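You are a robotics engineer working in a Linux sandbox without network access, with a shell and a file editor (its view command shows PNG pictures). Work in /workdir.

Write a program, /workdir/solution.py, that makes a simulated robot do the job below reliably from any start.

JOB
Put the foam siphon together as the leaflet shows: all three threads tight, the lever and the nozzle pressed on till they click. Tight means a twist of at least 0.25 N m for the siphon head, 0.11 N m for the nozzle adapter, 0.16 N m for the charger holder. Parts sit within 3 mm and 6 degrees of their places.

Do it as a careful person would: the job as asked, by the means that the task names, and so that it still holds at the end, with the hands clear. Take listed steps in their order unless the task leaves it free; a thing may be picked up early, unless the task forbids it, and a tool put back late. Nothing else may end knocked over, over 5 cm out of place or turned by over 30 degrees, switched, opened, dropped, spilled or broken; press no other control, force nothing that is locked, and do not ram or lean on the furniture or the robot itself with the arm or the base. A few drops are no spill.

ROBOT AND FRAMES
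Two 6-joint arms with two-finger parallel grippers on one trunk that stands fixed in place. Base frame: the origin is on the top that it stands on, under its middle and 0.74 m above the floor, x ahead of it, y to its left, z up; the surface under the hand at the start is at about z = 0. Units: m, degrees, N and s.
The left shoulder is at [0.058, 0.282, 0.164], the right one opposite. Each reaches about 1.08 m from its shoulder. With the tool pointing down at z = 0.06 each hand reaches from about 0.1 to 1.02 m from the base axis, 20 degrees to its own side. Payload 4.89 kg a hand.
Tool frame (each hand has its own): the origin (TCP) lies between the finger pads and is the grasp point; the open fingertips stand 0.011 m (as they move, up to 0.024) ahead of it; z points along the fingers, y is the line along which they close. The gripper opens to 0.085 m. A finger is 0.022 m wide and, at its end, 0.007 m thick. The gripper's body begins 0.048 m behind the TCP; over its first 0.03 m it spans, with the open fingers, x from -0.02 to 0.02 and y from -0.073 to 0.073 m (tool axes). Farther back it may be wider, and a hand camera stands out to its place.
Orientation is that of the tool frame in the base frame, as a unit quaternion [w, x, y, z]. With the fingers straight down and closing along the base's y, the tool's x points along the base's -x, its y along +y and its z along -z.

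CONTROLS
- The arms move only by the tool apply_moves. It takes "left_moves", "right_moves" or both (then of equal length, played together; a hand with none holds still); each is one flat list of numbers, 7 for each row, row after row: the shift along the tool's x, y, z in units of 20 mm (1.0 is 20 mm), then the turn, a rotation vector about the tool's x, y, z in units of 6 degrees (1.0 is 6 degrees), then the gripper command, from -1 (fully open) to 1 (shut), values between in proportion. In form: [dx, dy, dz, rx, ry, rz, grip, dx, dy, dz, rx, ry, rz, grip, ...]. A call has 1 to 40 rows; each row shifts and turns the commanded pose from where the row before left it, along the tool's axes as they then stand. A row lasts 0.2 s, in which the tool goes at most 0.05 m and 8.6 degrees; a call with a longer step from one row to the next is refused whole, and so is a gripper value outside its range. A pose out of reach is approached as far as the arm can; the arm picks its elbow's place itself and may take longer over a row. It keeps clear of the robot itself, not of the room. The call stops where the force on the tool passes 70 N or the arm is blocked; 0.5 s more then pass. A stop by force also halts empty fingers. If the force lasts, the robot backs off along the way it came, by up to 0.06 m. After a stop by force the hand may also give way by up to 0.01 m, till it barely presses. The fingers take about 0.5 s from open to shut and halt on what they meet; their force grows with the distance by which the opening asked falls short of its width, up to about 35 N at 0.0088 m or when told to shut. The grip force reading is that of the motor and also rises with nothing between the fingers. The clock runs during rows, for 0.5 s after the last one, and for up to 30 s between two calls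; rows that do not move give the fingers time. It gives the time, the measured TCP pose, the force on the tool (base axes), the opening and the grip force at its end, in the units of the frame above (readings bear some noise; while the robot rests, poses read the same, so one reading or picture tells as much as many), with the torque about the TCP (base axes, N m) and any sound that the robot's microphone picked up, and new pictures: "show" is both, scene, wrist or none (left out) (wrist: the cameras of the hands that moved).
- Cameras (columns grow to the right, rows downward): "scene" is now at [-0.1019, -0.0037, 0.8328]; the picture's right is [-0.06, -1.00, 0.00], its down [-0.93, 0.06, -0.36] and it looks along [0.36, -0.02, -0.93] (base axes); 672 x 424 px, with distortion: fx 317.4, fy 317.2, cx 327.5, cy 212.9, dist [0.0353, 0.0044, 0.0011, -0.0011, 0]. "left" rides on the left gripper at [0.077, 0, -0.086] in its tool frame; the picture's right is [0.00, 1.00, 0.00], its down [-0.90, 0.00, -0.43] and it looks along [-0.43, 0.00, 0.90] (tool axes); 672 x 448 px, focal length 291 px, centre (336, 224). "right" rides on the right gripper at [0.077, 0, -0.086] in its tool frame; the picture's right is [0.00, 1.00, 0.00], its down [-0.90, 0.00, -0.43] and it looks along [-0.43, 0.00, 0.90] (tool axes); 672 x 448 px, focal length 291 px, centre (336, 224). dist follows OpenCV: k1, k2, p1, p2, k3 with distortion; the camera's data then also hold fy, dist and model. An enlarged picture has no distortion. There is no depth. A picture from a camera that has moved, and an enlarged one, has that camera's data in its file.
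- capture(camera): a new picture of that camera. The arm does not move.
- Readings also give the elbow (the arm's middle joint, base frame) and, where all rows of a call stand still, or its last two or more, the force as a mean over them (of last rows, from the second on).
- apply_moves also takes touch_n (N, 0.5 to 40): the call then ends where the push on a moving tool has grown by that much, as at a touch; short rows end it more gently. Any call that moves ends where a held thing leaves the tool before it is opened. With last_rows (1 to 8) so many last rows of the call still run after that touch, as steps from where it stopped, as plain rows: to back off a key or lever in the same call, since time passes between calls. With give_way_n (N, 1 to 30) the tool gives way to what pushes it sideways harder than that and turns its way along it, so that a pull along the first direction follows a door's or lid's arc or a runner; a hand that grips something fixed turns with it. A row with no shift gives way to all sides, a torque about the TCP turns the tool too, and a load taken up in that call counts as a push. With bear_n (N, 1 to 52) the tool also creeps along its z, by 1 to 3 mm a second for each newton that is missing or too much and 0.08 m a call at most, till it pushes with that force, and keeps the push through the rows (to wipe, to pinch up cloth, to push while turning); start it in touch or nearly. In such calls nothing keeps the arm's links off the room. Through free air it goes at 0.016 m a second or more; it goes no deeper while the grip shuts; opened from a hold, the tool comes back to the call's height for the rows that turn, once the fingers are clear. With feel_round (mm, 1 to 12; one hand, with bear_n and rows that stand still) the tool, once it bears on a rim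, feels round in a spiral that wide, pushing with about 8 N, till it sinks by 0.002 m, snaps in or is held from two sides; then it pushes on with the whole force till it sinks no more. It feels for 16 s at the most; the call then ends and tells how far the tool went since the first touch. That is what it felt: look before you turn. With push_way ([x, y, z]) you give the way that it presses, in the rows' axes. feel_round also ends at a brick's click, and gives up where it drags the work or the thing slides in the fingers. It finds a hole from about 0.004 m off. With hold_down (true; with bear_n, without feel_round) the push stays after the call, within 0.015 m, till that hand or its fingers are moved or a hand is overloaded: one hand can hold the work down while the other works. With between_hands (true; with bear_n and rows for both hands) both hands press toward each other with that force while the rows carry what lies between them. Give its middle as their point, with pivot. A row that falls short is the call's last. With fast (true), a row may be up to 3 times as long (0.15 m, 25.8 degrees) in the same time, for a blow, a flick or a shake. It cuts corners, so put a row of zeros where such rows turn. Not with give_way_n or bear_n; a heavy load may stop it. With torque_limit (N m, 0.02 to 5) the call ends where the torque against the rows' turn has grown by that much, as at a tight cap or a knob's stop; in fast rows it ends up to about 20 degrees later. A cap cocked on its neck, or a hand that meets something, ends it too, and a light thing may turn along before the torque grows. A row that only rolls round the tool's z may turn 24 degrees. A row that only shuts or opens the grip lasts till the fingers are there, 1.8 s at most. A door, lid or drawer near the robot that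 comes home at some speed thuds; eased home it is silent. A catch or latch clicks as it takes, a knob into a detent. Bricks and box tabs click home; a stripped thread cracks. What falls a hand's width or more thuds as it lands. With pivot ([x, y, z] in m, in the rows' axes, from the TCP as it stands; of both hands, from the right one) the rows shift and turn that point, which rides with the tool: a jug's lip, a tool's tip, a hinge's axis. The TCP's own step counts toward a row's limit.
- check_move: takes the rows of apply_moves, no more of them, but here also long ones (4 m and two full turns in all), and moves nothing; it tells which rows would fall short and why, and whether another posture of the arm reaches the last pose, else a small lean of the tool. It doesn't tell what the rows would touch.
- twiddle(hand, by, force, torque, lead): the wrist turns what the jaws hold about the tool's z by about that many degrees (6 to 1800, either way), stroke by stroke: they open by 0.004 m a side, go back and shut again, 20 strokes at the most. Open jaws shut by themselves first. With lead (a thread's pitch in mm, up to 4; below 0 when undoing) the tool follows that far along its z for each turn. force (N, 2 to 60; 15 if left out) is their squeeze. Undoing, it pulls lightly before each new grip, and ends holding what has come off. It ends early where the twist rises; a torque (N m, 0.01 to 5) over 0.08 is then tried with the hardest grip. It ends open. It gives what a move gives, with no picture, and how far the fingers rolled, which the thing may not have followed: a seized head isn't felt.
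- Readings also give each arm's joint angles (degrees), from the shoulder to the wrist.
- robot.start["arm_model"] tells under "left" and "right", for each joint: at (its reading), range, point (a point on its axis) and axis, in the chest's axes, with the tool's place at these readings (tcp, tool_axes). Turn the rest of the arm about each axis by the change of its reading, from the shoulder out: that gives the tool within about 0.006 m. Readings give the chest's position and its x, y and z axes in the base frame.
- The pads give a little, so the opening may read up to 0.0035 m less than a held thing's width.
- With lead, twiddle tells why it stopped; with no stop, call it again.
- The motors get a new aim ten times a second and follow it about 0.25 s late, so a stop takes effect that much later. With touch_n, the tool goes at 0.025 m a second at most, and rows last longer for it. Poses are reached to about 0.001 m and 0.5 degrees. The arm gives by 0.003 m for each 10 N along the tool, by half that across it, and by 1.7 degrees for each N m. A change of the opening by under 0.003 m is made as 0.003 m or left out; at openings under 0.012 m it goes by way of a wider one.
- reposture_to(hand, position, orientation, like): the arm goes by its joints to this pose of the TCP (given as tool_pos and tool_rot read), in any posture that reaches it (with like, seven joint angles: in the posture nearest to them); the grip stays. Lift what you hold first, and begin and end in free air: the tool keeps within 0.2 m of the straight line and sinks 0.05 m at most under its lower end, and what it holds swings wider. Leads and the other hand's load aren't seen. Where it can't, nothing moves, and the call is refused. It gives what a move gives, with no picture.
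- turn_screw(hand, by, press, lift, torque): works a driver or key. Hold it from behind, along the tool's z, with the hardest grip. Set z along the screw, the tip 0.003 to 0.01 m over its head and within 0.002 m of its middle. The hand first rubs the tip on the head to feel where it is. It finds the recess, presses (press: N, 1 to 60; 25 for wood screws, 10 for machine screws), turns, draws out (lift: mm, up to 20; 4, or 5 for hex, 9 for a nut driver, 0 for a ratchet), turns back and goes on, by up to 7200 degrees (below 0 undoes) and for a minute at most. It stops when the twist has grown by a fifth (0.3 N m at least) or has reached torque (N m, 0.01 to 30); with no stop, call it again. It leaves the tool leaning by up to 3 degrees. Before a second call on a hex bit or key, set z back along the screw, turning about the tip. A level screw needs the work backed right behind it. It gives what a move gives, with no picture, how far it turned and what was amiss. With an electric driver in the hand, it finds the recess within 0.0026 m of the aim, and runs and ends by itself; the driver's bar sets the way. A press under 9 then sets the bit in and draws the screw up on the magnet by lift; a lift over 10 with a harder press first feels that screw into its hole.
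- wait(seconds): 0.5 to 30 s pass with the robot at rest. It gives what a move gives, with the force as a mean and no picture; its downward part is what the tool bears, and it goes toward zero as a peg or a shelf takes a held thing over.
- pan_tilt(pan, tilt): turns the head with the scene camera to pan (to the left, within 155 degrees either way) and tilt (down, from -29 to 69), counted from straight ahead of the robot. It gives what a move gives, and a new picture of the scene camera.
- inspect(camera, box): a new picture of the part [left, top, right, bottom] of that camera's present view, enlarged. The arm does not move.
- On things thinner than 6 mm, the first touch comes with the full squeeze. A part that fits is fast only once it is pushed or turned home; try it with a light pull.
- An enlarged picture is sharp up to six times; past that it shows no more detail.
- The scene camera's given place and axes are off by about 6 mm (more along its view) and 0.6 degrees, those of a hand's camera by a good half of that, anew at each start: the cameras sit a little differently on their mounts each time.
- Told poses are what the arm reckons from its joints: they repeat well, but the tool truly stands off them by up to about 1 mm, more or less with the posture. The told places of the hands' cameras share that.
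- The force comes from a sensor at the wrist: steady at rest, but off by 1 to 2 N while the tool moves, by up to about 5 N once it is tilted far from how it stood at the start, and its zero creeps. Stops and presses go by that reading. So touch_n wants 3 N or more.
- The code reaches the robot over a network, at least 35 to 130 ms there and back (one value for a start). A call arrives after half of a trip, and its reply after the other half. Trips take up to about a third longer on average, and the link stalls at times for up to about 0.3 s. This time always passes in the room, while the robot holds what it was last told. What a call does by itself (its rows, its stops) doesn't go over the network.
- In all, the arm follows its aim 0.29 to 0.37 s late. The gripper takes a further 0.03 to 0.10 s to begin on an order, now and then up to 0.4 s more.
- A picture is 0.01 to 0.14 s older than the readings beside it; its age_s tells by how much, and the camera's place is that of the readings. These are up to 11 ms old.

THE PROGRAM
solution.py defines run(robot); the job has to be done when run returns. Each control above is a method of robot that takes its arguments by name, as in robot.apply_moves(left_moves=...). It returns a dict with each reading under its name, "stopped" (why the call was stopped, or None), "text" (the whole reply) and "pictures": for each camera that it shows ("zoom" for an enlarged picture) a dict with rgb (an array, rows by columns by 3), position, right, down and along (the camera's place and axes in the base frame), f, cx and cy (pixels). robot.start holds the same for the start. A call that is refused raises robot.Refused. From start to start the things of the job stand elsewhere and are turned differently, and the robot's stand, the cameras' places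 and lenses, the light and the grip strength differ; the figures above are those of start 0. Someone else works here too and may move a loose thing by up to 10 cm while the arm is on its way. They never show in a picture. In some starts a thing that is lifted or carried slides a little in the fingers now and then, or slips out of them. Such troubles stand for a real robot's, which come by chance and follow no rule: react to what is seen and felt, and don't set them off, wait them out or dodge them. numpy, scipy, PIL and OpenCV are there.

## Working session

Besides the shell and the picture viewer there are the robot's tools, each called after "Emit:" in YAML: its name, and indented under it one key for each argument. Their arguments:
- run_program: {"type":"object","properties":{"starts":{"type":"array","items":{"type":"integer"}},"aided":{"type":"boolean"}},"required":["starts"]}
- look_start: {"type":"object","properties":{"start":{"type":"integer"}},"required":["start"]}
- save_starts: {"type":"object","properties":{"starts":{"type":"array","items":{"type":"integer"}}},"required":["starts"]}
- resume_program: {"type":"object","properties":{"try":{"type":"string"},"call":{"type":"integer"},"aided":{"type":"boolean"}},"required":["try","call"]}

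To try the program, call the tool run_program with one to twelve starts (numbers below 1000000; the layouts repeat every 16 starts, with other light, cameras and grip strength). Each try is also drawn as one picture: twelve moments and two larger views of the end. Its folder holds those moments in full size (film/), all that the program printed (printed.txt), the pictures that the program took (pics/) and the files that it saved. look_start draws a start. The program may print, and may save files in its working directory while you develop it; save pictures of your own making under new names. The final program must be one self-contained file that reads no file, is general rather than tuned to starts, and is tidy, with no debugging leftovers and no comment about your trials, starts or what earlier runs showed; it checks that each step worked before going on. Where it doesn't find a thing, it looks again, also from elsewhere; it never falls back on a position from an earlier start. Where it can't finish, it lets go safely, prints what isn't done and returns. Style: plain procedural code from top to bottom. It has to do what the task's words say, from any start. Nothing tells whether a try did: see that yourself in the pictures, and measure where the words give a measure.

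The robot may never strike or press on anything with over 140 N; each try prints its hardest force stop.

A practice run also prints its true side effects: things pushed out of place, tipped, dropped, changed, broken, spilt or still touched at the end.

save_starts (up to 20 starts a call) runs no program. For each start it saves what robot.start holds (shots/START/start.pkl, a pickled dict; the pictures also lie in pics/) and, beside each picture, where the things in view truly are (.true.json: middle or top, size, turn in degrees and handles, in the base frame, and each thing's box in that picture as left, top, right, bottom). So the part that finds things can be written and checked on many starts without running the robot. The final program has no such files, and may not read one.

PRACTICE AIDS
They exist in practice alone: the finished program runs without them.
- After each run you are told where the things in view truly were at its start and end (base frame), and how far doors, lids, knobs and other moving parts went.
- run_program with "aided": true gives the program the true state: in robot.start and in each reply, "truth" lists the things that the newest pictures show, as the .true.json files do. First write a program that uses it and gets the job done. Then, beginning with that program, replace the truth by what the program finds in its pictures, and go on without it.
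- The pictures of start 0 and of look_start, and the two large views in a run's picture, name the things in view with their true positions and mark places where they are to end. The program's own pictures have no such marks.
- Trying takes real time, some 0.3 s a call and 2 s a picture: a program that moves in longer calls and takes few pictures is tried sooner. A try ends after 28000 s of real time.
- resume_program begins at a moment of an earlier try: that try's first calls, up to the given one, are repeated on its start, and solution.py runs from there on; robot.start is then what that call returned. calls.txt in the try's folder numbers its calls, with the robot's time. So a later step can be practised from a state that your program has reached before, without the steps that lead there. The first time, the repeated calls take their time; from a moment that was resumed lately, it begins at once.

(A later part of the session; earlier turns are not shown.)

```bash
cd /workdir; cat dev/p8*.py
```

```text
# ---------------------------------------------------------------- building

def seat(base, x, y, mouth, rest, home, pitch=0.0, torque=0.0):
    """Where a part goes on its base (mm): its foot passes the mouth, comes to rest, and is screwed or pressed home."""
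    return SimpleNamespace(base=base, axis=shift(x / 1000, y / 1000, 0), mouth=mouth / 1000, rest=rest / 1000,
                           home=home / 1000, pitch=pitch / 1000, torque=torque)


SEATS = {"sieve": seat("bottle", 0, 0, 146, 122, 122),
         "gasket": seat("sieve", 0, 0, 36, 26.5, 26.5),
         "head": seat("bottle", 0, 0, 158, 140, 134.3, 2, 0.25),
         "valve": seat("head", -15.3, 0, 48, 34, 34),
         "adapter": seat("head", -15.3, 0, 58, 41.5, 37, 1.5, 0.11),
         "lever": seat("head", -3, -20.5, 42, 35.2, 34),
         "charger": seat("head", 15, 0, 56, 34, 34),
         "holder": seat("head", 15, 0, 100, 52, 46, 1.5, 0.16),
         "nozzle": seat("adapter", 0, 0, 36, 31, 26)}
STROKE_ROOM = 0.007
ANY_SPIN = range(0, 360, 6)


def on_axis(name, height, spin=0):
    """The pose of a part at some height on the axis of its seat. Only the lever's spin counts from its base."""
    place = SEATS[name]
    foot = W.pose[place.base] @ place.axis @ shift(0, 0, height)
    return (foot if name == "lever" else shift(*foot[:3, 3])) @ turn("z", spin)


def height_of(name):
    return W.pose[name][2, 3] - on_axis(name, 0)[2, 3]


def seat_at(name, height):
    """Note that a part is on the axis of its seat, at this height."""
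    W.pose[name] = on_axis(name, height, 0 if name == "lever" else heading(W.pose[name][:3, 0]))


def move_siphon(change):
    for name in W.built:
        W.pose[name] = change @ W.pose[name]


def siphon_top():
    balls = balls_of(W.built)
    return balls[balls[:, 2] > 0.135]


def siphon_views(hand):
    """Enlarged views of the siphon's top from where a hand is and, if there is room, from farther round."""
    start, axis = W.tool[hand], shift(*W.pose["bottle"][:3, 3])
    balls, load, views = obstacles(hand), load_of(hand), []
    for spin in (75, -75, 50, -50, 30, -30):
        pose = axis @ turn("z", spin) @ inverse(axis) @ start
        way = tool_line(hand, start, pose)
        if way and all(clearance(hand, q, W.opening[hand], balls, load) > 0.01 for q in way):
            straight(hand, pose)
            views.append(zoom(hand, siphon_top(), 0.012))
            straight(hand, start)
            break
    return views + [zoom(hand, siphon_top(), 0.012)]


def siphon_seen(views, spins=(0, 6, -6), covers=()):
    """Measure where the siphon's top is and how its head is turned. Tells whether it is there."""
    headed = "head" in W.built
    top = shift(*W.pose["bottle"][:2, 3], 0.17 if headed else 0.15)
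    siphon = joined({name: inverse(top) @ W.pose[name] for name in W.built}, covers)
    blockers = balls_of(set(W.pose) - set(W.built))
    guess, _ = max((search(siphon, top @ turn("z", spin), views, grid(0.001, 0.008, 0.008), 0.001, blockers)
                    for spin in (spins if headed else [0])), key=lambda result: result[1])
    spread = (0.003, 0.003, 0.001 if len(views) > 1 else 0.00002, 0.5, 0.5, 3 if headed else 0.01)
    pose, agreement = fit(siphon, guess, views, spread, FINE, blockers)
    if agreement > 0.3:
        move_siphon(on_table(pose) @ inverse(on_table(top)))
    note("siphon", len(views), round(agreement, 2), mm(inverse(top) @ pose), views=views)  #D
    return agreement > 0.3


def find_siphon():
    for hand, pose in hunt("bottle"):
        if pose[2, 2] > 0.95:
            move_siphon(shift(*(pose[:2, 3] - W.pose["bottle"][:2, 3]), 0))
            if view_from(hand, siphon_top(), 0.18, (0, 15)) and siphon_seen(siphon_views(hand), ANY_SPIN):
                return
    raise Trouble("the bottle is nowhere to be seen standing")


def ways_to_hold(hand):
    """Poses in which a hand can hold the bottle from the side with its camera underneath, each with its room."""
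    balls = obstacles(hand, (), PARKED)
    poses = [shift(*W.pose["bottle"][:2, 3], height) @ turn("z", yaw) @ turn("y", -tilt) @ DOWN @ shift(0, 0, -0.01)
             for tilt, height in ((72, 0.08), (70, 0.095), (62, 0.06), (58, 0.085)) for yaw in range(0, 360, 12)]
    gaps = [min(room(hand, pose @ way, FULL_OPENING, balls) for way in (np.eye(4), BACK)) for pose in poses]
    return [(poses[i], gaps[i]) for i in np.argsort(gaps)[::-1] if gaps[i] > 0.005]


def straight_grasp(name):
    return grasps(PINCHES[name][0], 0)[0]


def room_to_work(hand, name, other_q=None):
    """What a hand must not meet while it works on a part; it may come close to the rest of the siphon."""
    return np.vstack([obstacles(hand, W.built, other_q), balls_of(set(W.built) - {name}) - (0, 0, 0, 0.002)])


def free_stroke(hand, name, balls):
    """The first and last spin of the longest clockwise stroke that has room, up to half a turn."""
    opening, grasp, best, run = PINCHES[name][0].width + STROKE_ROOM, straight_grasp(name), [0], []
    for spin in range(360, -361, -10):
        q = joints_for(hand, on_axis(name, SEATS[name].home, spin) @ grasp)
        if q is None or abs(q[5]) > 160 or clearance(hand, q, opening, balls) < 0.001:
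            run = []
        else:
            run = (run + [spin])[-19:]
        best = run if len(run) > len(best) else best
    return best[0], best[-1]


def hover_height(name):
    """A height on its axis at which a part passes over all of the siphon."""
    over = balls_of(["bottle", *W.built])[:, 2].max() + 0.03 - on_axis(name, 0)[2, 3]
    return max(SEATS[name].mouth + 0.05, over)


def work_plans(hand, name, steady):
    """The ways to work on a part's seat with one hand, while the other holds the bottle if that is called for."""
    other, place = OTHER[hand], SEATS[name]
    grasp = inverse(W.grip[hand]) if W.held[hand] else straight_grasp(name)
    opening = PINCHES[name][0].width + STROKE_ROOM
    holds = ways_to_hold(other) if steady or place.rest > place.home else []
    for hold, ease in holds + [(None, -0.02)] * (not place.torque):
        balls = room_to_work(hand, name, PARKED if hold is None else joints_for(other, hold))
        stroke = np.subtract(*free_stroke(hand, name, balls)) if place.torque else 180
        other_arm = arm_balls(other, PARKED if hold is None else joints_for(other, hold), 0.058)
        for spin in [] if stroke < 25 else [0] if name == "lever" else range(0, 360, 10 if name == "nozzle" else 20):
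            down = on_axis(name, place.mouth + 0.005 if name == "gasket" else place.home, spin) @ grasp
            hover = on_axis(name, hover_height(name), spin) @ grasp @ shift(-0.04, 0, 0)
            q, q_hover = joints_for(hand, down), joints_for(hand, hover)
            if q is not None and q_hover is not None and np.abs(q - q_hover).max() < 40:
                gaps = clearance(hand, q, opening, balls), clearance(hand, q_hover, opening, balls, load_of(hand))
                if gaps[0] > 0.001 and gaps[1] > 0.005:
                    apart = gap_to_rods(*arm_rods(hand, q_hover)[:2], other_arm)[:8].min()
                    merit = 0.6 * stroke + 20000 * min(gaps[0], 0.004) + 2000 * min(gaps[1], 0.02)
                    merit += 4000 * min(ease, 0.02) + 1500 * min(apart, 0.12) - 0.2 * abs(q[5])
                    yield SimpleNamespace(merit=merit, hand=hand, spin=spin, hover=hover, hold=hold)


def hold_bottle(hand, pose):
    reach_in(hand, pose, 0.05)
    W.holder = hand
    set_fingers(hand, 0)
    if abs(W.opening[hand] - 0.057) > 0.004:
        raise Trouble(f"the fingers closed to {W.opening[hand]:.3f} m on the bottle")


def release_bottle():
    if W.holder:
        let_go(W.holder, FULL_OPENING)
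        W.holder = None


def look_at_siphon(hand, hover):
    """Measure the siphon from over it. Tells whether it still stands about where it did."""
    stand = W.pose["bottle"][:3, 3].copy()
    if not reached(hand, hover):
        park(OTHER[hand])
        travel(hand, hover)
    if not siphon_seen([zoom(hand, siphon_top(), 0.012)]) and not siphon_seen(siphon_views(hand), ANY_SPIN):
        find_siphon()
    return np.linalg.norm(W.pose["bottle"][:3, 3] - stand) < 0.006


def take_places(name, plan):
    """Bring one hand over a part's seat and, if the plan has it so, the other one to the bottle."""
    hand, other, stand = plan.hand, OTHER[plan.hand], W.pose["bottle"][:3, 3].copy()
    note("plan", name, hand, plan.spin, plan.hold is not None)  #D
    if plan.hold is None:
        park(other)
    if not look_at_siphon(hand, plan.hover):
        raise Trouble("the siphon has been moved")
    if plan.hold is not None:
        hold = shift(*(W.pose["bottle"][:3, 3] - stand)) @ plan.hold
        set_fingers(other, FULL_OPENING)
        travel(other, hold @ BACK)
        hold_bottle(other, hold)
    travel(hand, plan.hover)
    if not siphon_seen(siphon_views(hand)):
        raise Trouble("the siphon can't be made out")


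def get_ready(name, steady):
    """Find and take up places for work on a part's seat, with the hand that has the part if one does. Gives the plan."""
    hands = [hand for hand in HANDS if W.held[hand]] or HANDS
    for tries in range(6):
        plans = sorted((plan for hand in hands for plan in work_plans(hand, name, steady)), key=lambda plan: -plan.merit)
        if not plans:
            break
        plan = plans[W.dice.integers(1 + min(tries + W.tries, 3) * len(plans) // 4)]
        if attempt(take_places, name, plan):
            return plan
        release_bottle()
        if name not in W.built and not W.held[plan.hand]:
            raise Trouble(f"the {name} has to be fetched again")
    raise Trouble(f"no room to work on the {name}")


def put_in(name, plan):
    """Lower the held part into its seat and let it go. The gasket is let go just over its collar."""
    hand, place = plan.hand, SEATS[name]
    check_load(hand)

    def tool_at(height):
        return on_axis(name, height, plan.spin) @ inverse(W.grip[hand])

    lowest = place.rest - 0.003
    if name == "gasket":
        lowest = place.mouth + 0.001 - min(0, apply(inverse(W.grip[hand]), (0, 0, fingertip(W.opening[hand])))[2])
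    straight(hand, tool_at(hover_height(name)))
    straight(hand, tool_at(place.mouth + 0.025))
    straight(hand, tool_at(max(place.mouth + 0.003, lowest)), touch_n=4)
    W.heard = ""
    straight(hand, tool_at(lowest), 0.002, touch_n=4)
    note("in", name, mm(inverse(on_axis(name, 0, plan.spin)) @ W.pose[name]))  #D
    if height_of(name) > max(place.rest, lowest) + 0.003 and W.holder:
        play(hand, [], 4, bear_n=10, feel_round=3, push_way=(W.tool[hand][:3, :3].T @ -UP).tolist())
        note("felt", name, mm(inverse(on_axis(name, 0, plan.spin)) @ W.pose[name]), extra())  #D
    if height_of(name) > max(place.rest, lowest) + 0.003:
        straight(hand, tool_at(hover_height(name)))
        raise Trouble(f"the {name} caught on a rim")
    let_go(hand, STROKE_ROOM)
    W.built.append(name)
    seat_at(name, place.rest)


def square_up(hand):
    """Close the fingers on the bottle's neck from several sides, which centres the sieve and the gasket on it."""
    set_fingers(hand, 0.068)
    done = []
    for pose in by_effort(hand, [on_axis("sieve", 0.141 + fingertip(0.045), spin) @ DOWN for spin in range(0, 360, 30)]):
        if (all(abs(pose[:3, 1] @ other[:3, 1]) < 0.6 for other in done)
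                and room(hand, pose, 0.068, obstacles(hand)) > 0.001 and reached(hand, pose @ BACK)):
            reach_in(hand, pose)
            set_fingers(hand, 0.0447)
            note("squared", W.opening[hand], W.reply[hand + "_gripper_force"])  #D
            let_go(hand, 0.023)
            done.append(pose)


def sits_in_place(name, views):
    """Whether the views show a part where it is thought to sit on the siphon."""
    covers = [other for other in W.built if other != name]
    part = joined({other: inverse(W.pose[name]) @ W.pose[other] for other in W.built}, covers)
    blockers = balls_of(set(W.pose) - set(W.built))
    guesses = W.pose[name], search(part, W.pose[name], views, grid(0.0005, 0, 0, 0.008), 0.001, blockers)[0]
    fits = [fit(part, guess, views, (0.0007, 0.0007, 0.002, 2, 2, 1), FINE[1:], blockers) for guess in guesses]
    pose, agreement = fits[int(fits[1][1] > fits[0][1] + 0.08)]
    distance, degrees = miss(W.pose[name], pose)
    note("seat", name, np.round([a for _, a in fits], 2), mm(inverse(W.pose[name]) @ pose), views=views)  #D
    return agreement > 0.25 and distance < 0.003 and degrees < 6


def seen_seated(hand, name):
    """Look at a part that has been put in, in doubt also from other sides. Tells whether it sits in its place."""
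    spins, covers = (ANY_SPIN, []) if name == "head" else ((0, 6, -6), [name])
    views = siphon_views(hand)
    while not (siphon_seen(views[-2:], spins, covers) and sits_in_place(name, views[-2:])):
        if len(views) > 3 or not view_from(hand, siphon_top(), 0.18, (15, 30), views):
            return False
        views.append(zoom(hand, siphon_top(), 0.012))
    return True


def roll(hand, degrees, rate, drop=0.0, regrip=True, rest=0, **options):
    """Set the fingers as asked and roll the tool, clockwise as seen from above. Gives how far it got."""
    before, count = W.q[hand][5], int(np.ceil(abs(degrees) / rate))
    step = np.array([0, 0, drop, 0, 0, np.radians(degrees)]) / count
    send(hand, [0 * step] * regrip + [step] * count + [0 * step] * rest, **options)
    return abs(W.q[hand][5] - before)


def new_stroke(hand, name, first):
    """Roll the open fingers back to where the strokes begin; they shut as the next one does."""
    W.asked[hand] = PINCHES[name][0].width + STROKE_ROOM
    if abs(W.q[hand][5] - first) > 2:
        roll(hand, -abs(W.q[hand][5] - first), 24, rest=1)
    W.asked[hand] = 0


def run_down(hand, name, first, length):
    """Turn a part down its thread, quickly till near the end, and up to where the twist rises."""
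    place, jams = SEATS[name], 0
    left = 360 * (height_of(name) - place.home) / place.pitch
    while left > -720:
        new_stroke(hand, name, first)
        degrees, rate, limit = (min(length, left - 60), 24, 0.16) if left > 90 else (length, 8, 0.1)
        left -= roll(hand, degrees, rate, place.pitch * degrees / 360 * (left > -100), torque_limit=limit)
        note("stroke", round(left), W.reply[hand + "_moment"], W.reply[hand + "_contact_force"], W.opening[hand], extra()[:60], quiet=not W.reply["stopped"])  #D
        seat_at(name, place.home + place.pitch * max(left, 0) / 360)
        jams += bool(W.reply["stopped"])
        if abs(W.opening[hand] - PINCHES[name][0].width) > 0.004:
            break
        if W.reply["stopped"] and (left < 200 or jams > 4):
            return
    raise Trouble(f"the {name} doesn't take the thread")


def tighten(hand, name, first, length):
    """Turn a part on by small steps, till the twist is well over what the job asks."""
    torque, strongest = SEATS[name].torque, 0.0
    curve = []  #D
    for _ in range(2 + 100 // length):
        new_stroke(hand, name, first)
        idle = W.reply[hand + "_moment"][2]
        set_fingers(hand, 0)
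        while strongest < 2.2 * torque and abs(W.q[hand][5] - first) < min(length - 4, 70):
            roll(hand, 4, 4, regrip=False, rest=2)
            strongest = max(strongest, W.reply[hand + "_moment"][2] - idle)
            curve.append(round(W.reply[hand + "_moment"][2] - idle, 2))  #D
        if strongest > 1.6 * torque:
            break
    note("tight", name, *curve)  #D
    if strongest < 1.25 * torque:
        raise Trouble(f"the {name} isn't tight")


def screw(hand, name):
    """Screw a part home, stroke by stroke."""
    begins, ends = free_stroke(hand, name, room_to_work(hand, name))
    if begins - ends < 20:
        raise Trouble(f"no room to turn the {name}")
    start = on_axis(name, height_of(name), begins) @ straight_grasp(name)
    set_fingers(hand, PINCHES[name][0].width + STROKE_ROOM)
    travel(hand, start @ BACK)
    reach_in(hand, start)
    first = W.q[hand][5]
    try:
        run_down(hand, name, first, begins - ends)
        tighten(hand, name, first, begins - ends)
    finally:
        let_go(hand, STROKE_ROOM)


def press(hand, name, spin):
    """Press a part home with the shut fingertips, as hard as it takes to click."""
    top = height_of(name) + SHAPES[name].solids[0].box[1, 2]
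    above = on_axis(name, top + 0.004 + fingertip(0), spin) @ shift(0, 0.6 * straight_grasp(name)[1, 3], 0)
    above[:3, :3] = above[:3, :3] @ straight_grasp(name)[:3, :3]
    set_fingers(hand, 0)
    travel(hand, above @ shift(0, 0, -0.04))
    reach_in(hand, above, 0.02)
    for force, step in ((18, 0.001), (30, 0.001), (40, 0.001), (40, 0.0025)):
        straight(hand, above @ shift(0, 0, 0.024), step, touch_n=force)
        note("press", force, mm(inverse(above) @ W.tool[hand])[2], W.heard)  #D
        if "snap" in W.heard:
            break
    straight(hand, above @ BACK)
    if "snap" not in W.heard:
        raise Trouble(f"the {name} didn't click")


def hands_for_head(spot):
    """How many of the hands could screw the head onto a bottle at this spot."""
    stand, W.pose["bottle"] = W.pose["bottle"], shift(*spot[:2], 0)
    count = sum(any(work_plans(hand, "head", True)) for hand in HANDS)
    W.pose["bottle"] = stand
    return count


def stand_bottle():
    """See that the bottle stands in front of the robot, where both arms have room to work on it."""
    if "bottle" not in W.pose or W.tries:
        locate("bottle", HANDS)
    place = middle_of("bottle")
    if place[0] < 0.17 or W.pose["bottle"][2, 2] < 0.99 or not hands_for_head(place):
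        spots = sorted(free_spots("bottle", (0.3, 0), 0.045)[:12], key=hands_for_head, reverse=True)
        lay_down(pick_up("bottle", HANDS)[0], spots)
        locate("bottle", HANDS)
    if W.pose["bottle"][2, 2] < 0.99:
        raise Trouble("the bottle has fallen over")
    W.pose["bottle"] = shift(*W.pose["bottle"][:2, 3], 0)
    W.built.append("bottle")


def add_part(name):
    """Do one step of the leaflet, or what is left of it. After a failure, the other hand steadies the bottle."""
    place, steady = SEATS[name], W.tries > 0 and name != "gasket"
    if name not in W.built:
        fetch(name, [hand for hand in HANDS if any(work_plans(hand, name, steady))] or HANDS)
    plan = get_ready(name, steady)
    if name not in W.built:
        put_in(name, plan)
        if name == "gasket":
            truth_here(plan.hand, "gasket", "sieve")  #D
            square_up(plan.hand)
        if not seen_seated(plan.hand, name):
            W.built.remove(name)
            raise Trouble(f"the {name} doesn't sit in its seat")
    if place.rest > place.home:
        if place.torque:
            screw(plan.hand, name)
        elif "snap" not in W.heard:
            press(plan.hand, name, plan.spin)
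        seat_at(name, place.home)
        if not seen_seated(plan.hand, name):
            raise Trouble(f"the {name} isn't home")
    release_bottle()


def clear_hands():
    """Let go of all that is held, safely, and take both arms out of the way."""
    release_bottle()
    for hand in HANDS:
        if W.held[hand]:
            attempt(park, OTHER[hand])
            attempt(lay_down, hand)
    for hand in HANDS:
        attempt(park, hand)


def build():
    """Go through the leaflet's steps, each with several tries. Gives those that are not done."""
    for name in PARTS:
        for W.tries in range(6):
            note("start", name, W.tries, save=not W.tries)  #D
            if attempt(stand_bottle) if name == "bottle" else attempt(add_part, name):
                break
            clear_hands()
        else:
            return PARTS[PARTS.index(name):]
    return ()


def run(robot):
    begin(robot)
    survey()
    undone = build()
    clear_hands()
    note("end", undone)  #D
    if undone:
        print("Not done:", ", ".join(undone))
```

```bash
cd /workdir; cat dev/p4*.py dev/p5*.py
```

```text
# ---------------------------------------------------------------- pictures, and fitting shapes to them

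def told_camera(picture):
    told = shift(*picture["position"])
    axes = np.array([picture["right"], picture["down"], picture["along"]], float).T
    told[:3, :3] = Rotation.from_matrix(axes).as_matrix()
    return told


def make_view(hand, picture):
    """A picture with the pose of the tool, and with the parts of the robot that may hide things in it."""
    ends, radii, _ = arm_rods(hand, W.q[hand])
    robot = [rod_balls(a, b, radius) for (a, b), radius in zip(ends[:4], radii)]
    robot += [MAST, arm_balls(OTHER[hand], W.q[OTHER[hand]], W.opening[OTHER[hand]])]
    return SimpleNamespace(hand=hand, tool=told_camera(picture) @ inverse(W.told_mount[hand]), opening=W.opening[hand],
                           rgb=np.array(picture["rgb"], np.uint8), f=picture["f"], robot=np.vstack(robot),
                           middle=np.array([picture["cx"], picture["cy"]]) - 0.5, edges={})


def camera_of(view):
    return view.tool @ W.mount[view.hand]


def project(view, points):
    local = apply(inverse(camera_of(view)), points)
    return view.middle + view.f * local[..., :2] / np.maximum(local[..., 2:], 1e-3)


def in_frame(view, pixels, border=3):
    return np.all((pixels > border) & (pixels < np.array(view.rgb.shape[1::-1]) - 1 - border), axis=-1)


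def sample(image, pixels):
    """The picture's values at a table (rows by columns) of places."""
    return cv2.remap(image, pixels.astype(np.float32), None, cv2.INTER_LINEAR, borderMode=cv2.BORDER_REPLICATE)


def solid_outline(solid, eye, spacing):
    """Points, directions and weights of the lines that a solid shows to an eye, all in the solid's frame."""
    lines, rings = [], []
    if solid.profile is None:
        sides = np.array([eye < solid.box[0], eye > solid.box[1]])
        for k, a, b in itertools.product(range(3), (0, 1), (0, 1)):
            i, j = (k + 1) % 3, (k + 2) % 3
            ends = solid.box.copy()
            ends[:, i], ends[:, j] = solid.box[a, i], solid.box[b, j]
            if sides[a, i] or sides[b, j]:
                lines.append((*ends, 0.5 if sides[a, i] and sides[b, j] else 1))
    else:
        corners, normals = solid.profile, solid.normals
        bearing, reach = np.arctan2(eye[1], eye[0]), np.hypot(eye[0], eye[1])
        for (r, z), (r2, z2), normal, before in zip(corners, np.roll(corners, -1, 0), normals, np.roll(normals, 1, 0)):
            cosine = (normal @ (r, z - eye[2])) / (normal[0] * reach + 1e-12)
            for phi in bearing + np.arccos(cosine) * np.array([1, -1]) if abs(cosine) < 1 and r + r2 else ():
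                u = np.array([np.cos(phi), np.sin(phi)])
                lines.append((np.r_[r * u, z], np.r_[r2 * u, z2], 1))
            phi = bearing + np.linspace(0, 2 * np.pi, int(2 * np.pi * r / spacing), endpoint=False)
            toward = np.c_[reach * np.cos(phi - bearing) - r, np.full(len(phi), eye[2] - z)]
            facing = (toward @ normal > 0).astype(int) + (toward @ before > 0)
            weight = np.where(facing == 1, 1.0, np.where(facing == 2, 0.5 * (normal @ before < 0.85), 0))
            rings.append(np.c_[r * np.cos(phi), r * np.sin(phi), 0 * phi + z, -np.sin(phi), np.cos(phi), 0 * phi, weight])
    for a, b, weight in lines:
        count = round(np.linalg.norm(b - a) / spacing)
        shares = (np.arange(count)[:, None] + 0.5) / max(count, 1)
        rings.append(np.c_[a + shares * (b - a), np.tile([*unit(b - a), weight], (count, 1))])
    rows = np.vstack(rings)
    return rows[rows[:, 6] > 0]


def behind_boxes(boxes, points, eye):
    way = (eye - points + 1e-9)[:, None, None, :]
    shares = (boxes[None] - points[:, None, None, :]) / way
    enter, leave = shares.min(2).max(2), shares.max(2).min(2)
    return ((enter < leave) & (leave > 0) & (enter < 1)).any(1)


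def behind_balls(balls, points, eye):
    away, ranges = np.linalg.norm(balls[:, :3] - eye, axis=1), np.linalg.norm(points - eye, axis=1)
    toward, sights = (balls[:, :3] - eye) / away[:, None], (points - eye) / ranges[:, None]
    width = np.arcsin(np.minimum(balls[:, 3] / away, 1))
    middle = unit(sights.sum(0))
    near = toward @ middle > np.cos(width + np.arccos((sights @ middle).min(initial=1)))
    return ((sights @ toward[near].T > np.cos(width[near])) & ((away + balls[:, 3])[near] < ranges[:, None])).any(1)


SIGHT_STEPS = np.r_[np.arange(0.0005, 0.03, 0.001), np.arange(0.03, 0.09, 0.002), np.arange(0.09, 0.17, 0.003)][:, None, None]


def behind_solid(solid, points, eye):
    if solid.profile is None:
        return behind_boxes(solid.box[None] + np.array([[0.0002], [-0.0002]]), points, eye)
    ray = (points + SIGHT_STEPS * unit(eye - points)) / CELL
    rows = np.clip(ray[..., 2] - solid.box[0, 2] / CELL + 2.5, 0, solid.cells.shape[0] - 1).astype(int)
    columns = np.minimum(np.hypot(ray[..., 0], ray[..., 1]) + 0.5, solid.cells.shape[1] - 1).astype(int)
    return solid.cells[rows, columns].any(0)


def outline(shape, pose, view, spacing, blockers=None):
    """The lines of a shape that a view should show: points and directions in the shape's frame, and weights."""
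    camera = camera_of(view)[:3, 3]
    eye = apply(inverse(pose), camera)
    rows = []
    for solid in shape.solids:
        part = solid_outline(solid, apply(inverse(solid.pose), eye), spacing)
        rows.append(np.c_[apply(solid.pose, part[:, :3]), part[:, 3:6] @ solid.pose[:3, :3].T, part[:, 6]])
    rows = np.vstack(rows)
    rows = rows[in_frame(view, project(view, apply(pose, rows[:, :3])))]
    for solid in (*shape.solids, *shape.covers):
        to_solid = inverse(solid.pose)
        rows = rows[~behind_solid(solid, apply(to_solid, rows[:, :3]), apply(to_solid, eye))]
    if blockers is not None:
        points, to_tool = apply(pose, rows[:, :3]), inverse(view.tool)
        hidden = behind_boxes(hand_boxes(view.opening)[:-1], apply(to_tool, points), apply(to_tool, camera))
        rows = rows[~hidden & ~behind_balls(np.vstack([blockers, view.robot]), points, camera)]
    return rows[:, :3], rows[:, 3:6], rows[:, 6]


def pixels_and_normals(view, pose, points, directions):
    pixels = project(view, apply(pose, points))
    along = unit(project(view, apply(pose, points + 1e-4 * directions)) - pixels)
    return pixels, along[:, ::-1] * (1, -1)


def find_edges(view, pixels, normals, reach):
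    """For each point, how far along its normal the nearest clear edge lies (pixels), and how clear it is."""
    blur = 1.5 if view.f > 600 else 0.7
    if "smooth" not in view.edges:
        view.edges["smooth"] = cv2.GaussianBlur(view.rgb.astype(np.float32), (0, 0), blur)
    steps = np.arange(-np.ceil(reach) - 3, np.ceil(reach) + 4)
    across = pixels[:, None] + steps[:, None] * normals[:, None]
    along = blur * normals[:, None, ::-1] * (1, -1)
    profile = sum(sample(view.edges["smooth"], across + k * along) for k in (-2, -1, 0, 1, 2)) / 5
    slope = np.linalg.norm(profile[:, 2:] - profile[:, :-2], axis=2) / 2
    before, here, after = slope[:, :-2], slope[:, 1:-1], slope[:, 2:]
    offsets = steps[2:-2] + np.clip(0.5 * (before - after) / (before - 2 * here + after - 1e-6), -0.5, 0.5)
    clear = ((here >= before) & (here > after)) * here ** 2 / (here ** 2 + (5 / blur) ** 2)
    best = np.argmax(clear * here ** 0.25 * np.exp(-2 * (offsets / reach) ** 2), axis=1)
    rows = np.arange(len(pixels))
    return offsets[rows, best], clear[rows, best]


def fit(shape, pose, views, spread, reaches=(0.002, 0.0012, 0.0007, 0.0004), blockers=None, spacing=0.0012):
    """Move a shape till its lines lie on the pictures' edges. Gives the pose and the share of lines that do.

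    The pose may stray from the given one by about spread (three shifts, three turns in degrees, in its own axes).
    """
    spread = np.array(spread) * (1, 1, 1, np.pi / 180, np.pi / 180, np.pi / 180)
    expected, agreement = pose, 0.0
    for reach in reaches:
        outlines = [outline(shape, pose, view, spacing, blockers) for view in views]
        for _ in range(3):
            matrix, pull, agreed, total = np.diag(spread ** -2), untwist(inverse(pose) @ expected) / spread ** 2, 0, 1e-9
            for view, (points, directions, weights) in zip(views, outlines):
                if len(points) < 5:
                    continue
                camera = camera_of(view)
                local = apply(inverse(camera) @ pose, points)
                pixels, normals = pixels_and_normals(view, pose, points, directions)
                window = max(reach * view.f / np.median(local[:, 2]), 1.5)
                offsets, clear = find_edges(view, pixels, normals, window)
                push = np.c_[normals, -(normals * local[:, :2]).sum(1) / local[:, 2]] * view.f / local[:, 2:]
                push = push @ camera[:3, :3].T @ pose[:3, :3]
                rates = np.c_[push, np.cross(points, push)]
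                agrees = weights * clear / (1 + (1.6 * offsets / window) ** 4)
                trust = agrees * 6 / window ** 2 * min(1, 60 / len(points))
                matrix, pull = matrix + (rates.T * trust) @ rates, pull + (rates.T * trust) @ offsets
                agreed, total = agreed + agrees.sum(), total + weights.sum()
            pose, agreement = pose @ twist(np.linalg.solve(matrix, pull)), agreed / total
    return pose, agreement


def edge_map(view, level):
    """Where a picture, halved so many times, has edges, and their direction (as a doubled angle)."""
    if level not in view.edges:
        image = view.rgb.astype(np.float32)
        for _ in range(level):
            image = cv2.pyrDown(image)
        image = cv2.GaussianBlur(image, (0, 0), 0.7)
        dx, dy = (cv2.Sobel(image, -1, i, 1 - i, scale=1 / 8) for i in (1, 0))
        xx, yy, xy = (dx * dx).sum(2), (dy * dy).sum(2), (dx * dy).sum(2)
        scale = xx + yy + 30 + 0.5 * cv2.GaussianBlur(xx + yy, (0, 0), 1.5)
        view.edges[level] = np.dstack([xx - yy, 2 * xy]) / scale[..., None]
    return view.edges[level]


def grid(step, x, y, z=0.0):
    """Shifts in steps of this size, up to x, y and z either way."""
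    ticks = [step * np.arange(-round(size / step), round(size / step) + 1) for size in (x, y, z)]
    return np.array(list(itertools.product(*ticks)))


def search(shape, pose, views, shifts, step, blockers=None, tint=None):
    """The shift (base frame) that brings a shape's lines best onto edges, and its body onto a tint. With its score."""
    def shifted_pixels(view, points):
        camera = camera_of(view)
        local = apply(inverse(camera) @ pose, points).astype(np.float32) + (shifts @ camera[:3, :3]).astype(np.float32)[:, None]
        return view.middle.astype(np.float32) + np.float32(view.f) * local[..., :2] / local[..., 2:]

    edges, tinted, total = np.zeros(len(shifts)), 0, 20
    for view in views:
        points, directions, weights = outline(shape, pose, view, max(2 * step, shape.size / 25), blockers)
        if len(points) < 5:
            continue
        _, normals = pixels_and_normals(view, pose, points, directions)
        scale = view.f / apply(inverse(camera_of(view)) @ pose, shape.middle)[2]
        level = int(np.clip(np.round(np.log2(0.8 * step * abs(scale))), 0, 4))
        doubled = np.c_[normals[:, 0] ** 2 - normals[:, 1] ** 2, 2 * normals[:, 0] * normals[:, 1]] * weights[:, None]
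        found = sample(edge_map(view, level), shifted_pixels(view, points) / 2 ** level)
        edges, total = edges + found.reshape(len(shifts), -1) @ doubled.ravel().astype(np.float32), total + weights.sum()
        if tint:
            tinted = tinted + sample(tint_map(view, tint), shifted_pixels(view, shape.balls[:, :3])).mean(1)
    scores = edges / total + 0.4 * tinted / len(views)
    return shift(*shifts[np.argmax(scores)]) @ pose, scores.max()


# ---------------------------------------------------------------- looking

def look(hand, box=None):
    """A new view from a hand's camera, enlarged to a box of its picture if one is given."""
    if box is None:
        return make_view(hand, W.robot.capture(camera=hand)["pictures"][hand])
    return make_view(hand, W.robot.inspect(camera=hand, box=[int(edge) for edge in box])["pictures"]["zoom"])


def pad_views(hand):
    """Enlarged views of the open finger pads, as seen in the tool frame."""
    views = [look(hand, box) for box in ((130, 250, 310, 410), (362, 250, 542, 410))]
    for view in views:
        view.tool = np.eye(4)
    return views


def true_camera(hand, views):
    """Find how the camera sits on its mount from where it sees the pads. Tells whether they showed clearly."""
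    W.mount[hand] = W.told_mount[hand]
    guesses = [search(PADS, shift(0, 0, z), views, grid(0.001, 0.013, 0.013, 0.001), 0.001)[0] for z in np.arange(-0.015, 0.016, 0.003)]
    fits = [fit(PADS, guess, views, (0.005, 0.005, 0.005, 1, 1, 1), (0.001, 0.0005, 0.00025, 0.00015), None, 0.0005) for guess in guesses]
    pads, agreement = max(fits, key=lambda result: result[1])
    W.mount[hand] = inverse(pads) @ W.told_mount[hand]
    return agreement


# Tints as shares of red and green, how far they may be off, and brightness relative to the table.
TINTS = {"red": (0.70, 0.15, 0.22, 0.08, 1.4), "blue": (0.14, 0.32, 0.07, 0.7, 1.4), "navy": (0.13, 0.28, 0.08, 0.25, 0.7),
         "green": (0.21, 0.53, 0.12, 0.25, 1.5), "gold": (0.50, 0.39, 0.11, 0.15, 1.8), "black": (0.31, 0.32, 0.09, 0, 0.3),
         "dark": (0.33, 0.33, 0.09, 0, 0.62), "white": (0.34, 0.335, 0.04, 1.3, 9), "shiny": (0.34, 0.33, 0.08, 0, 9)}
TABLE_STEP = 0.003
TABLE = np.dstack(np.meshgrid(np.arange(-0.06, 0.6, TABLE_STEP), np.arange(-0.62, 0.6, TABLE_STEP), 0.0))


def balls_of(names):
    return np.vstack([np.zeros((0, 4))] + [moved(W.pose[name], SHAPES[name].balls) for name in names if name in W.pose])


def paint_box(image, view, pose, box, value):
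    corners = project(view, apply(pose, list(itertools.product(*box.T))))
    cv2.fillConvexPoly(image, cv2.convexHull(np.clip(corners, -5000, 5000).astype(np.int32)), value)


def free_map(view, blockers):
    """Where a picture shows neither the robot nor these balls."""
    free = np.ones(view.rgb.shape[:2], np.float32)
    for box in hand_boxes(view.opening)[:-1]:
        paint_box(free, view, view.tool, box + [[-0.001], [0.001]], 0)
    balls = np.vstack([view.robot, blockers])
    depths = apply(inverse(camera_of(view)), balls[:, :3])[:, 2]
    balls, depths = balls[depths > 0.05], depths[depths > 0.05]
    for pixel, radius in zip(project(view, balls[:, :3]).astype(int).tolist(), view.f * balls[:, 3] / depths):
        cv2.circle(free, pixel, int(1.15 * radius + 1), 0, -1)
    return free


def tint_map(view, tint):
    """Where a picture has a tint that is not just that of a rack."""
    racks = tuple(rack for rack in ("black rack", "white rack") if rack in W.pose)
    if (tint, racks) not in view.edges:
        rgb = cv2.GaussianBlur(view.rgb.astype(np.float32), (0, 0), 0.6) / W.table_colour[view.hand] + np.float32(0.03)
        light = rgb.mean(2)
        red, green, off, darkest, brightest = TINTS[tint]
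        found = np.hypot(rgb[..., 0] / 3 / light - red, rgb[..., 1] / 3 / light - green) < off
        found &= (light > darkest) & (light < brightest)
        kernel = np.ones((2 * int(view.f / 200) + 3,) * 2, np.uint8)
        if tint == "shiny":
            glints, streaks = (cv2.morphologyEx(light, way, kernel) for way in (cv2.MORPH_TOPHAT, cv2.MORPH_BLACKHAT))
            found &= (glints > 0.09) | (streaks > 0.12) | (light > 1.9) | (rgb[..., 0] > 1.13 * rgb[..., 2])
        for rack in racks:
            plate = np.zeros(light.shape, np.uint8)
            paint_box(plate, view, W.pose[rack], SHAPES[rack].solids[0].box * 1.02, 1)
            if plate.any():
                ratio = light / np.median(light[plate > 0])
                found &= (plate == 0) | (ratio > 1.3 if rack == "black rack" else np.abs(ratio - 0.98) > 0.09)
        found = found.astype(np.float32)
        view.edges[tint, racks] = cv2.morphologyEx(found, cv2.MORPH_CLOSE, kernel, iterations=2) if tint == "shiny" else found
    return view.edges[tint, racks]


def likely_places(name, views):
    """Places on the table where the views agree on a patch of a thing's tint and size, the best first."""
    shape = SHAPES[name]
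    cells = TABLE + (0, 0, shape.height)
    blockers = balls_of(set(W.pose) - {name})
    tinted, seen = 0, 0.7
    for view in views:
        pixels = project(view, cells)
        free = sample(free_map(view, blockers[blockers[:, 2] > 0.008] + (0, 0, 0, 0.003)), pixels) * in_frame(view, pixels)
        tinted, seen = tinted + free * sample(tint_map(view, shape.tint), pixels), seen + free
    width = max(0.2 * min(shape.size, 0.06 if name in PARTS else 0.2) / TABLE_STEP, 1)
    patch = cv2.GaussianBlur(tinted / seen, (0, 0), width) - cv2.GaussianBlur(tinted / seen, (0, 0), 3 * width)
    peaks = (patch == cv2.dilate(patch, np.ones((2 * int(2 * width) + 1,) * 2))) & (patch > 0.3 * patch.max())
    places = np.c_[cells[peaks], patch[peaks]][np.argsort(-patch[peaks])]
    taken = np.vstack([blockers, MAST] + [(*shoulder(hand)[:2], 0.02, 0.09) for hand in HANDS])
    taken = taken[(taken[:, 2] > 0.008) & ((taken[:, 2] < 0.05) | (taken[:, 0] > 0.4))]
    return places[(cdist(places[:, :2], taken[:, :2]) - taken[:, 3]).min(1) > (name != "gasket") * 0.11 - 0.1]


def on_table(pose):
    return shift(*pose[:2, 3], 0) @ turn("z", heading(pose[:3, 0]))


def support_height(point):
    """The height of the table, or of the rack's plate, under a point."""
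    for rack in {"black rack", "white rack"} & set(W.pose):
        plate = SHAPES[rack].solids[0].box[1]
        if np.all(np.abs(apply(inverse(W.pose[rack]), point)[:2]) < plate[:2]):
            return plate[2]
    return 0.0


def set_down(name, pose):
    """The pose raised or lowered till the thing touches what is under it."""
    under = support_height(middle_of(name, pose))
    if name == "gasket" and "black rack" in W.pose and abs(pose[2, 2]) > 0.98:
        pedestal = W.pose["black rack"] @ SHAPES["black rack"].solids[3].pose
        under = 0.02 if np.linalg.norm(pedestal[:2, 3] - pose[:2, 3]) < 0.016 else under
    return raised(pose, under - apply(pose, SHAPES[name].corners)[:, 2].min())


def settled(name, pose):
    """A measured pose made exact, if it is all but one in which the thing rests."""
    middle = middle_of(name, pose)
    for rest in SHAPES[name].rests:
        up = pose[:3, :3] @ rest[2, :3]
        if angle(up, UP) < 3.5:
            level = set_down(name, shift(*middle) @ twist(np.r_[0, 0, 0, np.cross(up, UP)]) @ shift(*-middle) @ pose)
            return level if abs(middle_of(name, level)[2] - middle[2]) < 0.003 else pose
    return pose


def resting_poses(name, place, rest):
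    """The poses in which a thing may rest on one of its sides at a place."""
    shape = SHAPES[name]
    round_on_end = len(shape.solids) == 1 and shape.solids[0].profile is not None and abs(rest[2, 2]) > 0.99
    yaws = [0] if round_on_end else np.arange(0, 360, 15 if name in PARTS else 6)
    return [set_down(name, shift(*place) @ turn("z", yaw) @ rest @ shift(*-shape.middle)) for yaw in yaws]


def middle_of(name, pose=None):
    return apply(W.pose[name] if pose is None else pose, SHAPES[name].middle)


def clearest(views, point, blockers, count):
    """The views that show a point from nearest by."""
    def shows(view):
        eye, to_tool = camera_of(view)[:3, 3], inverse(view.tool)
        return (in_frame(view, project(view, point), 15)
                and not behind_balls(np.vstack([blockers, view.robot]), point[None], eye)[0]
                and not behind_boxes(hand_boxes(view.opening)[:-1], apply(to_tool, point[None]), apply(to_tool, eye))[0])
    return sorted(filter(shows, views), key=lambda view: np.linalg.norm(camera_of(view)[:3, 3] - point) / view.f)[:count]


def tint_share(name, pose, views):
    """How much of a thing at this pose would have its tint."""
    points = moved(pose, SHAPES[name].balls)[None, :, :3]
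    return np.mean([sample(tint_map(view, SHAPES[name].tint), project(view, points)).mean() for view in views])


def poses_at(name, place, views, rests, reach):
    """The poses near a place in which a thing matches the views best, each with its merit."""
    shape, blockers = SHAPES[name], balls_of(set(PARTS) - {name})
    views = clearest(views, place, blockers, 5 if name in PARTS else 8)
    if len(views) < 1 + (name in PARTS):
        return []
    step = reach / 8
    found = [search(shape, pose, views, grid(step, reach, reach), step, blockers, shape.tint)
             for rest in rests for pose in resting_poses(name, place, rest)]
    fits = []
    for pose, _ in sorted(found, key=lambda guess: -guess[1])[:6]:
        pose, _ = search(shape, pose, views, grid(0.002, 0.004, 0.004, 0.008 if name in PARTS else 0), 0.002, blockers, shape.tint)
        spread = (0.004, 0.004, 0.004, 8, 8, 8) if name in PARTS else (0.01, 0.01, 0.0002, 0.1, 0.1, 5)
        pose, agreement = fit(shape, pose, views, spread, (0.004, 0.003, 0.002, 0.0015), blockers, shape.size / 25)
        fits.append((pose, agreement * min(1, 1.25 * tint_share(name, pose, views))))
    return sorted(fits, key=lambda result: -result[1])


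def find_leaflet(views):
    """The leaflet stands beyond the parts and faces the robot."""
    shape, blockers = SHAPES["leaflet"], np.zeros((0, 4))
    views = [view for view in views if camera_of(view)[0, 3] > 0.24]
    found = [search(shape, shift(0.58, y, 0) @ turn("z", yaw), views, grid(0.006, 0.09, 0.06), 0.006, blockers)
             for y in np.arange(-0.24, 0.37, 0.12) for yaw in range(-120, -59, 3)]
    fits = [fit(shape, pose, views, (0.01, 0.01, 0.0002, 0.1, 0.1, 3), (0.008, 0.005, 0.003), blockers, 0.008)
            for pose, _ in sorted(found, key=lambda guess: -guess[1])[:4]]
    return max(fits, key=lambda result: result[1])[0]
```

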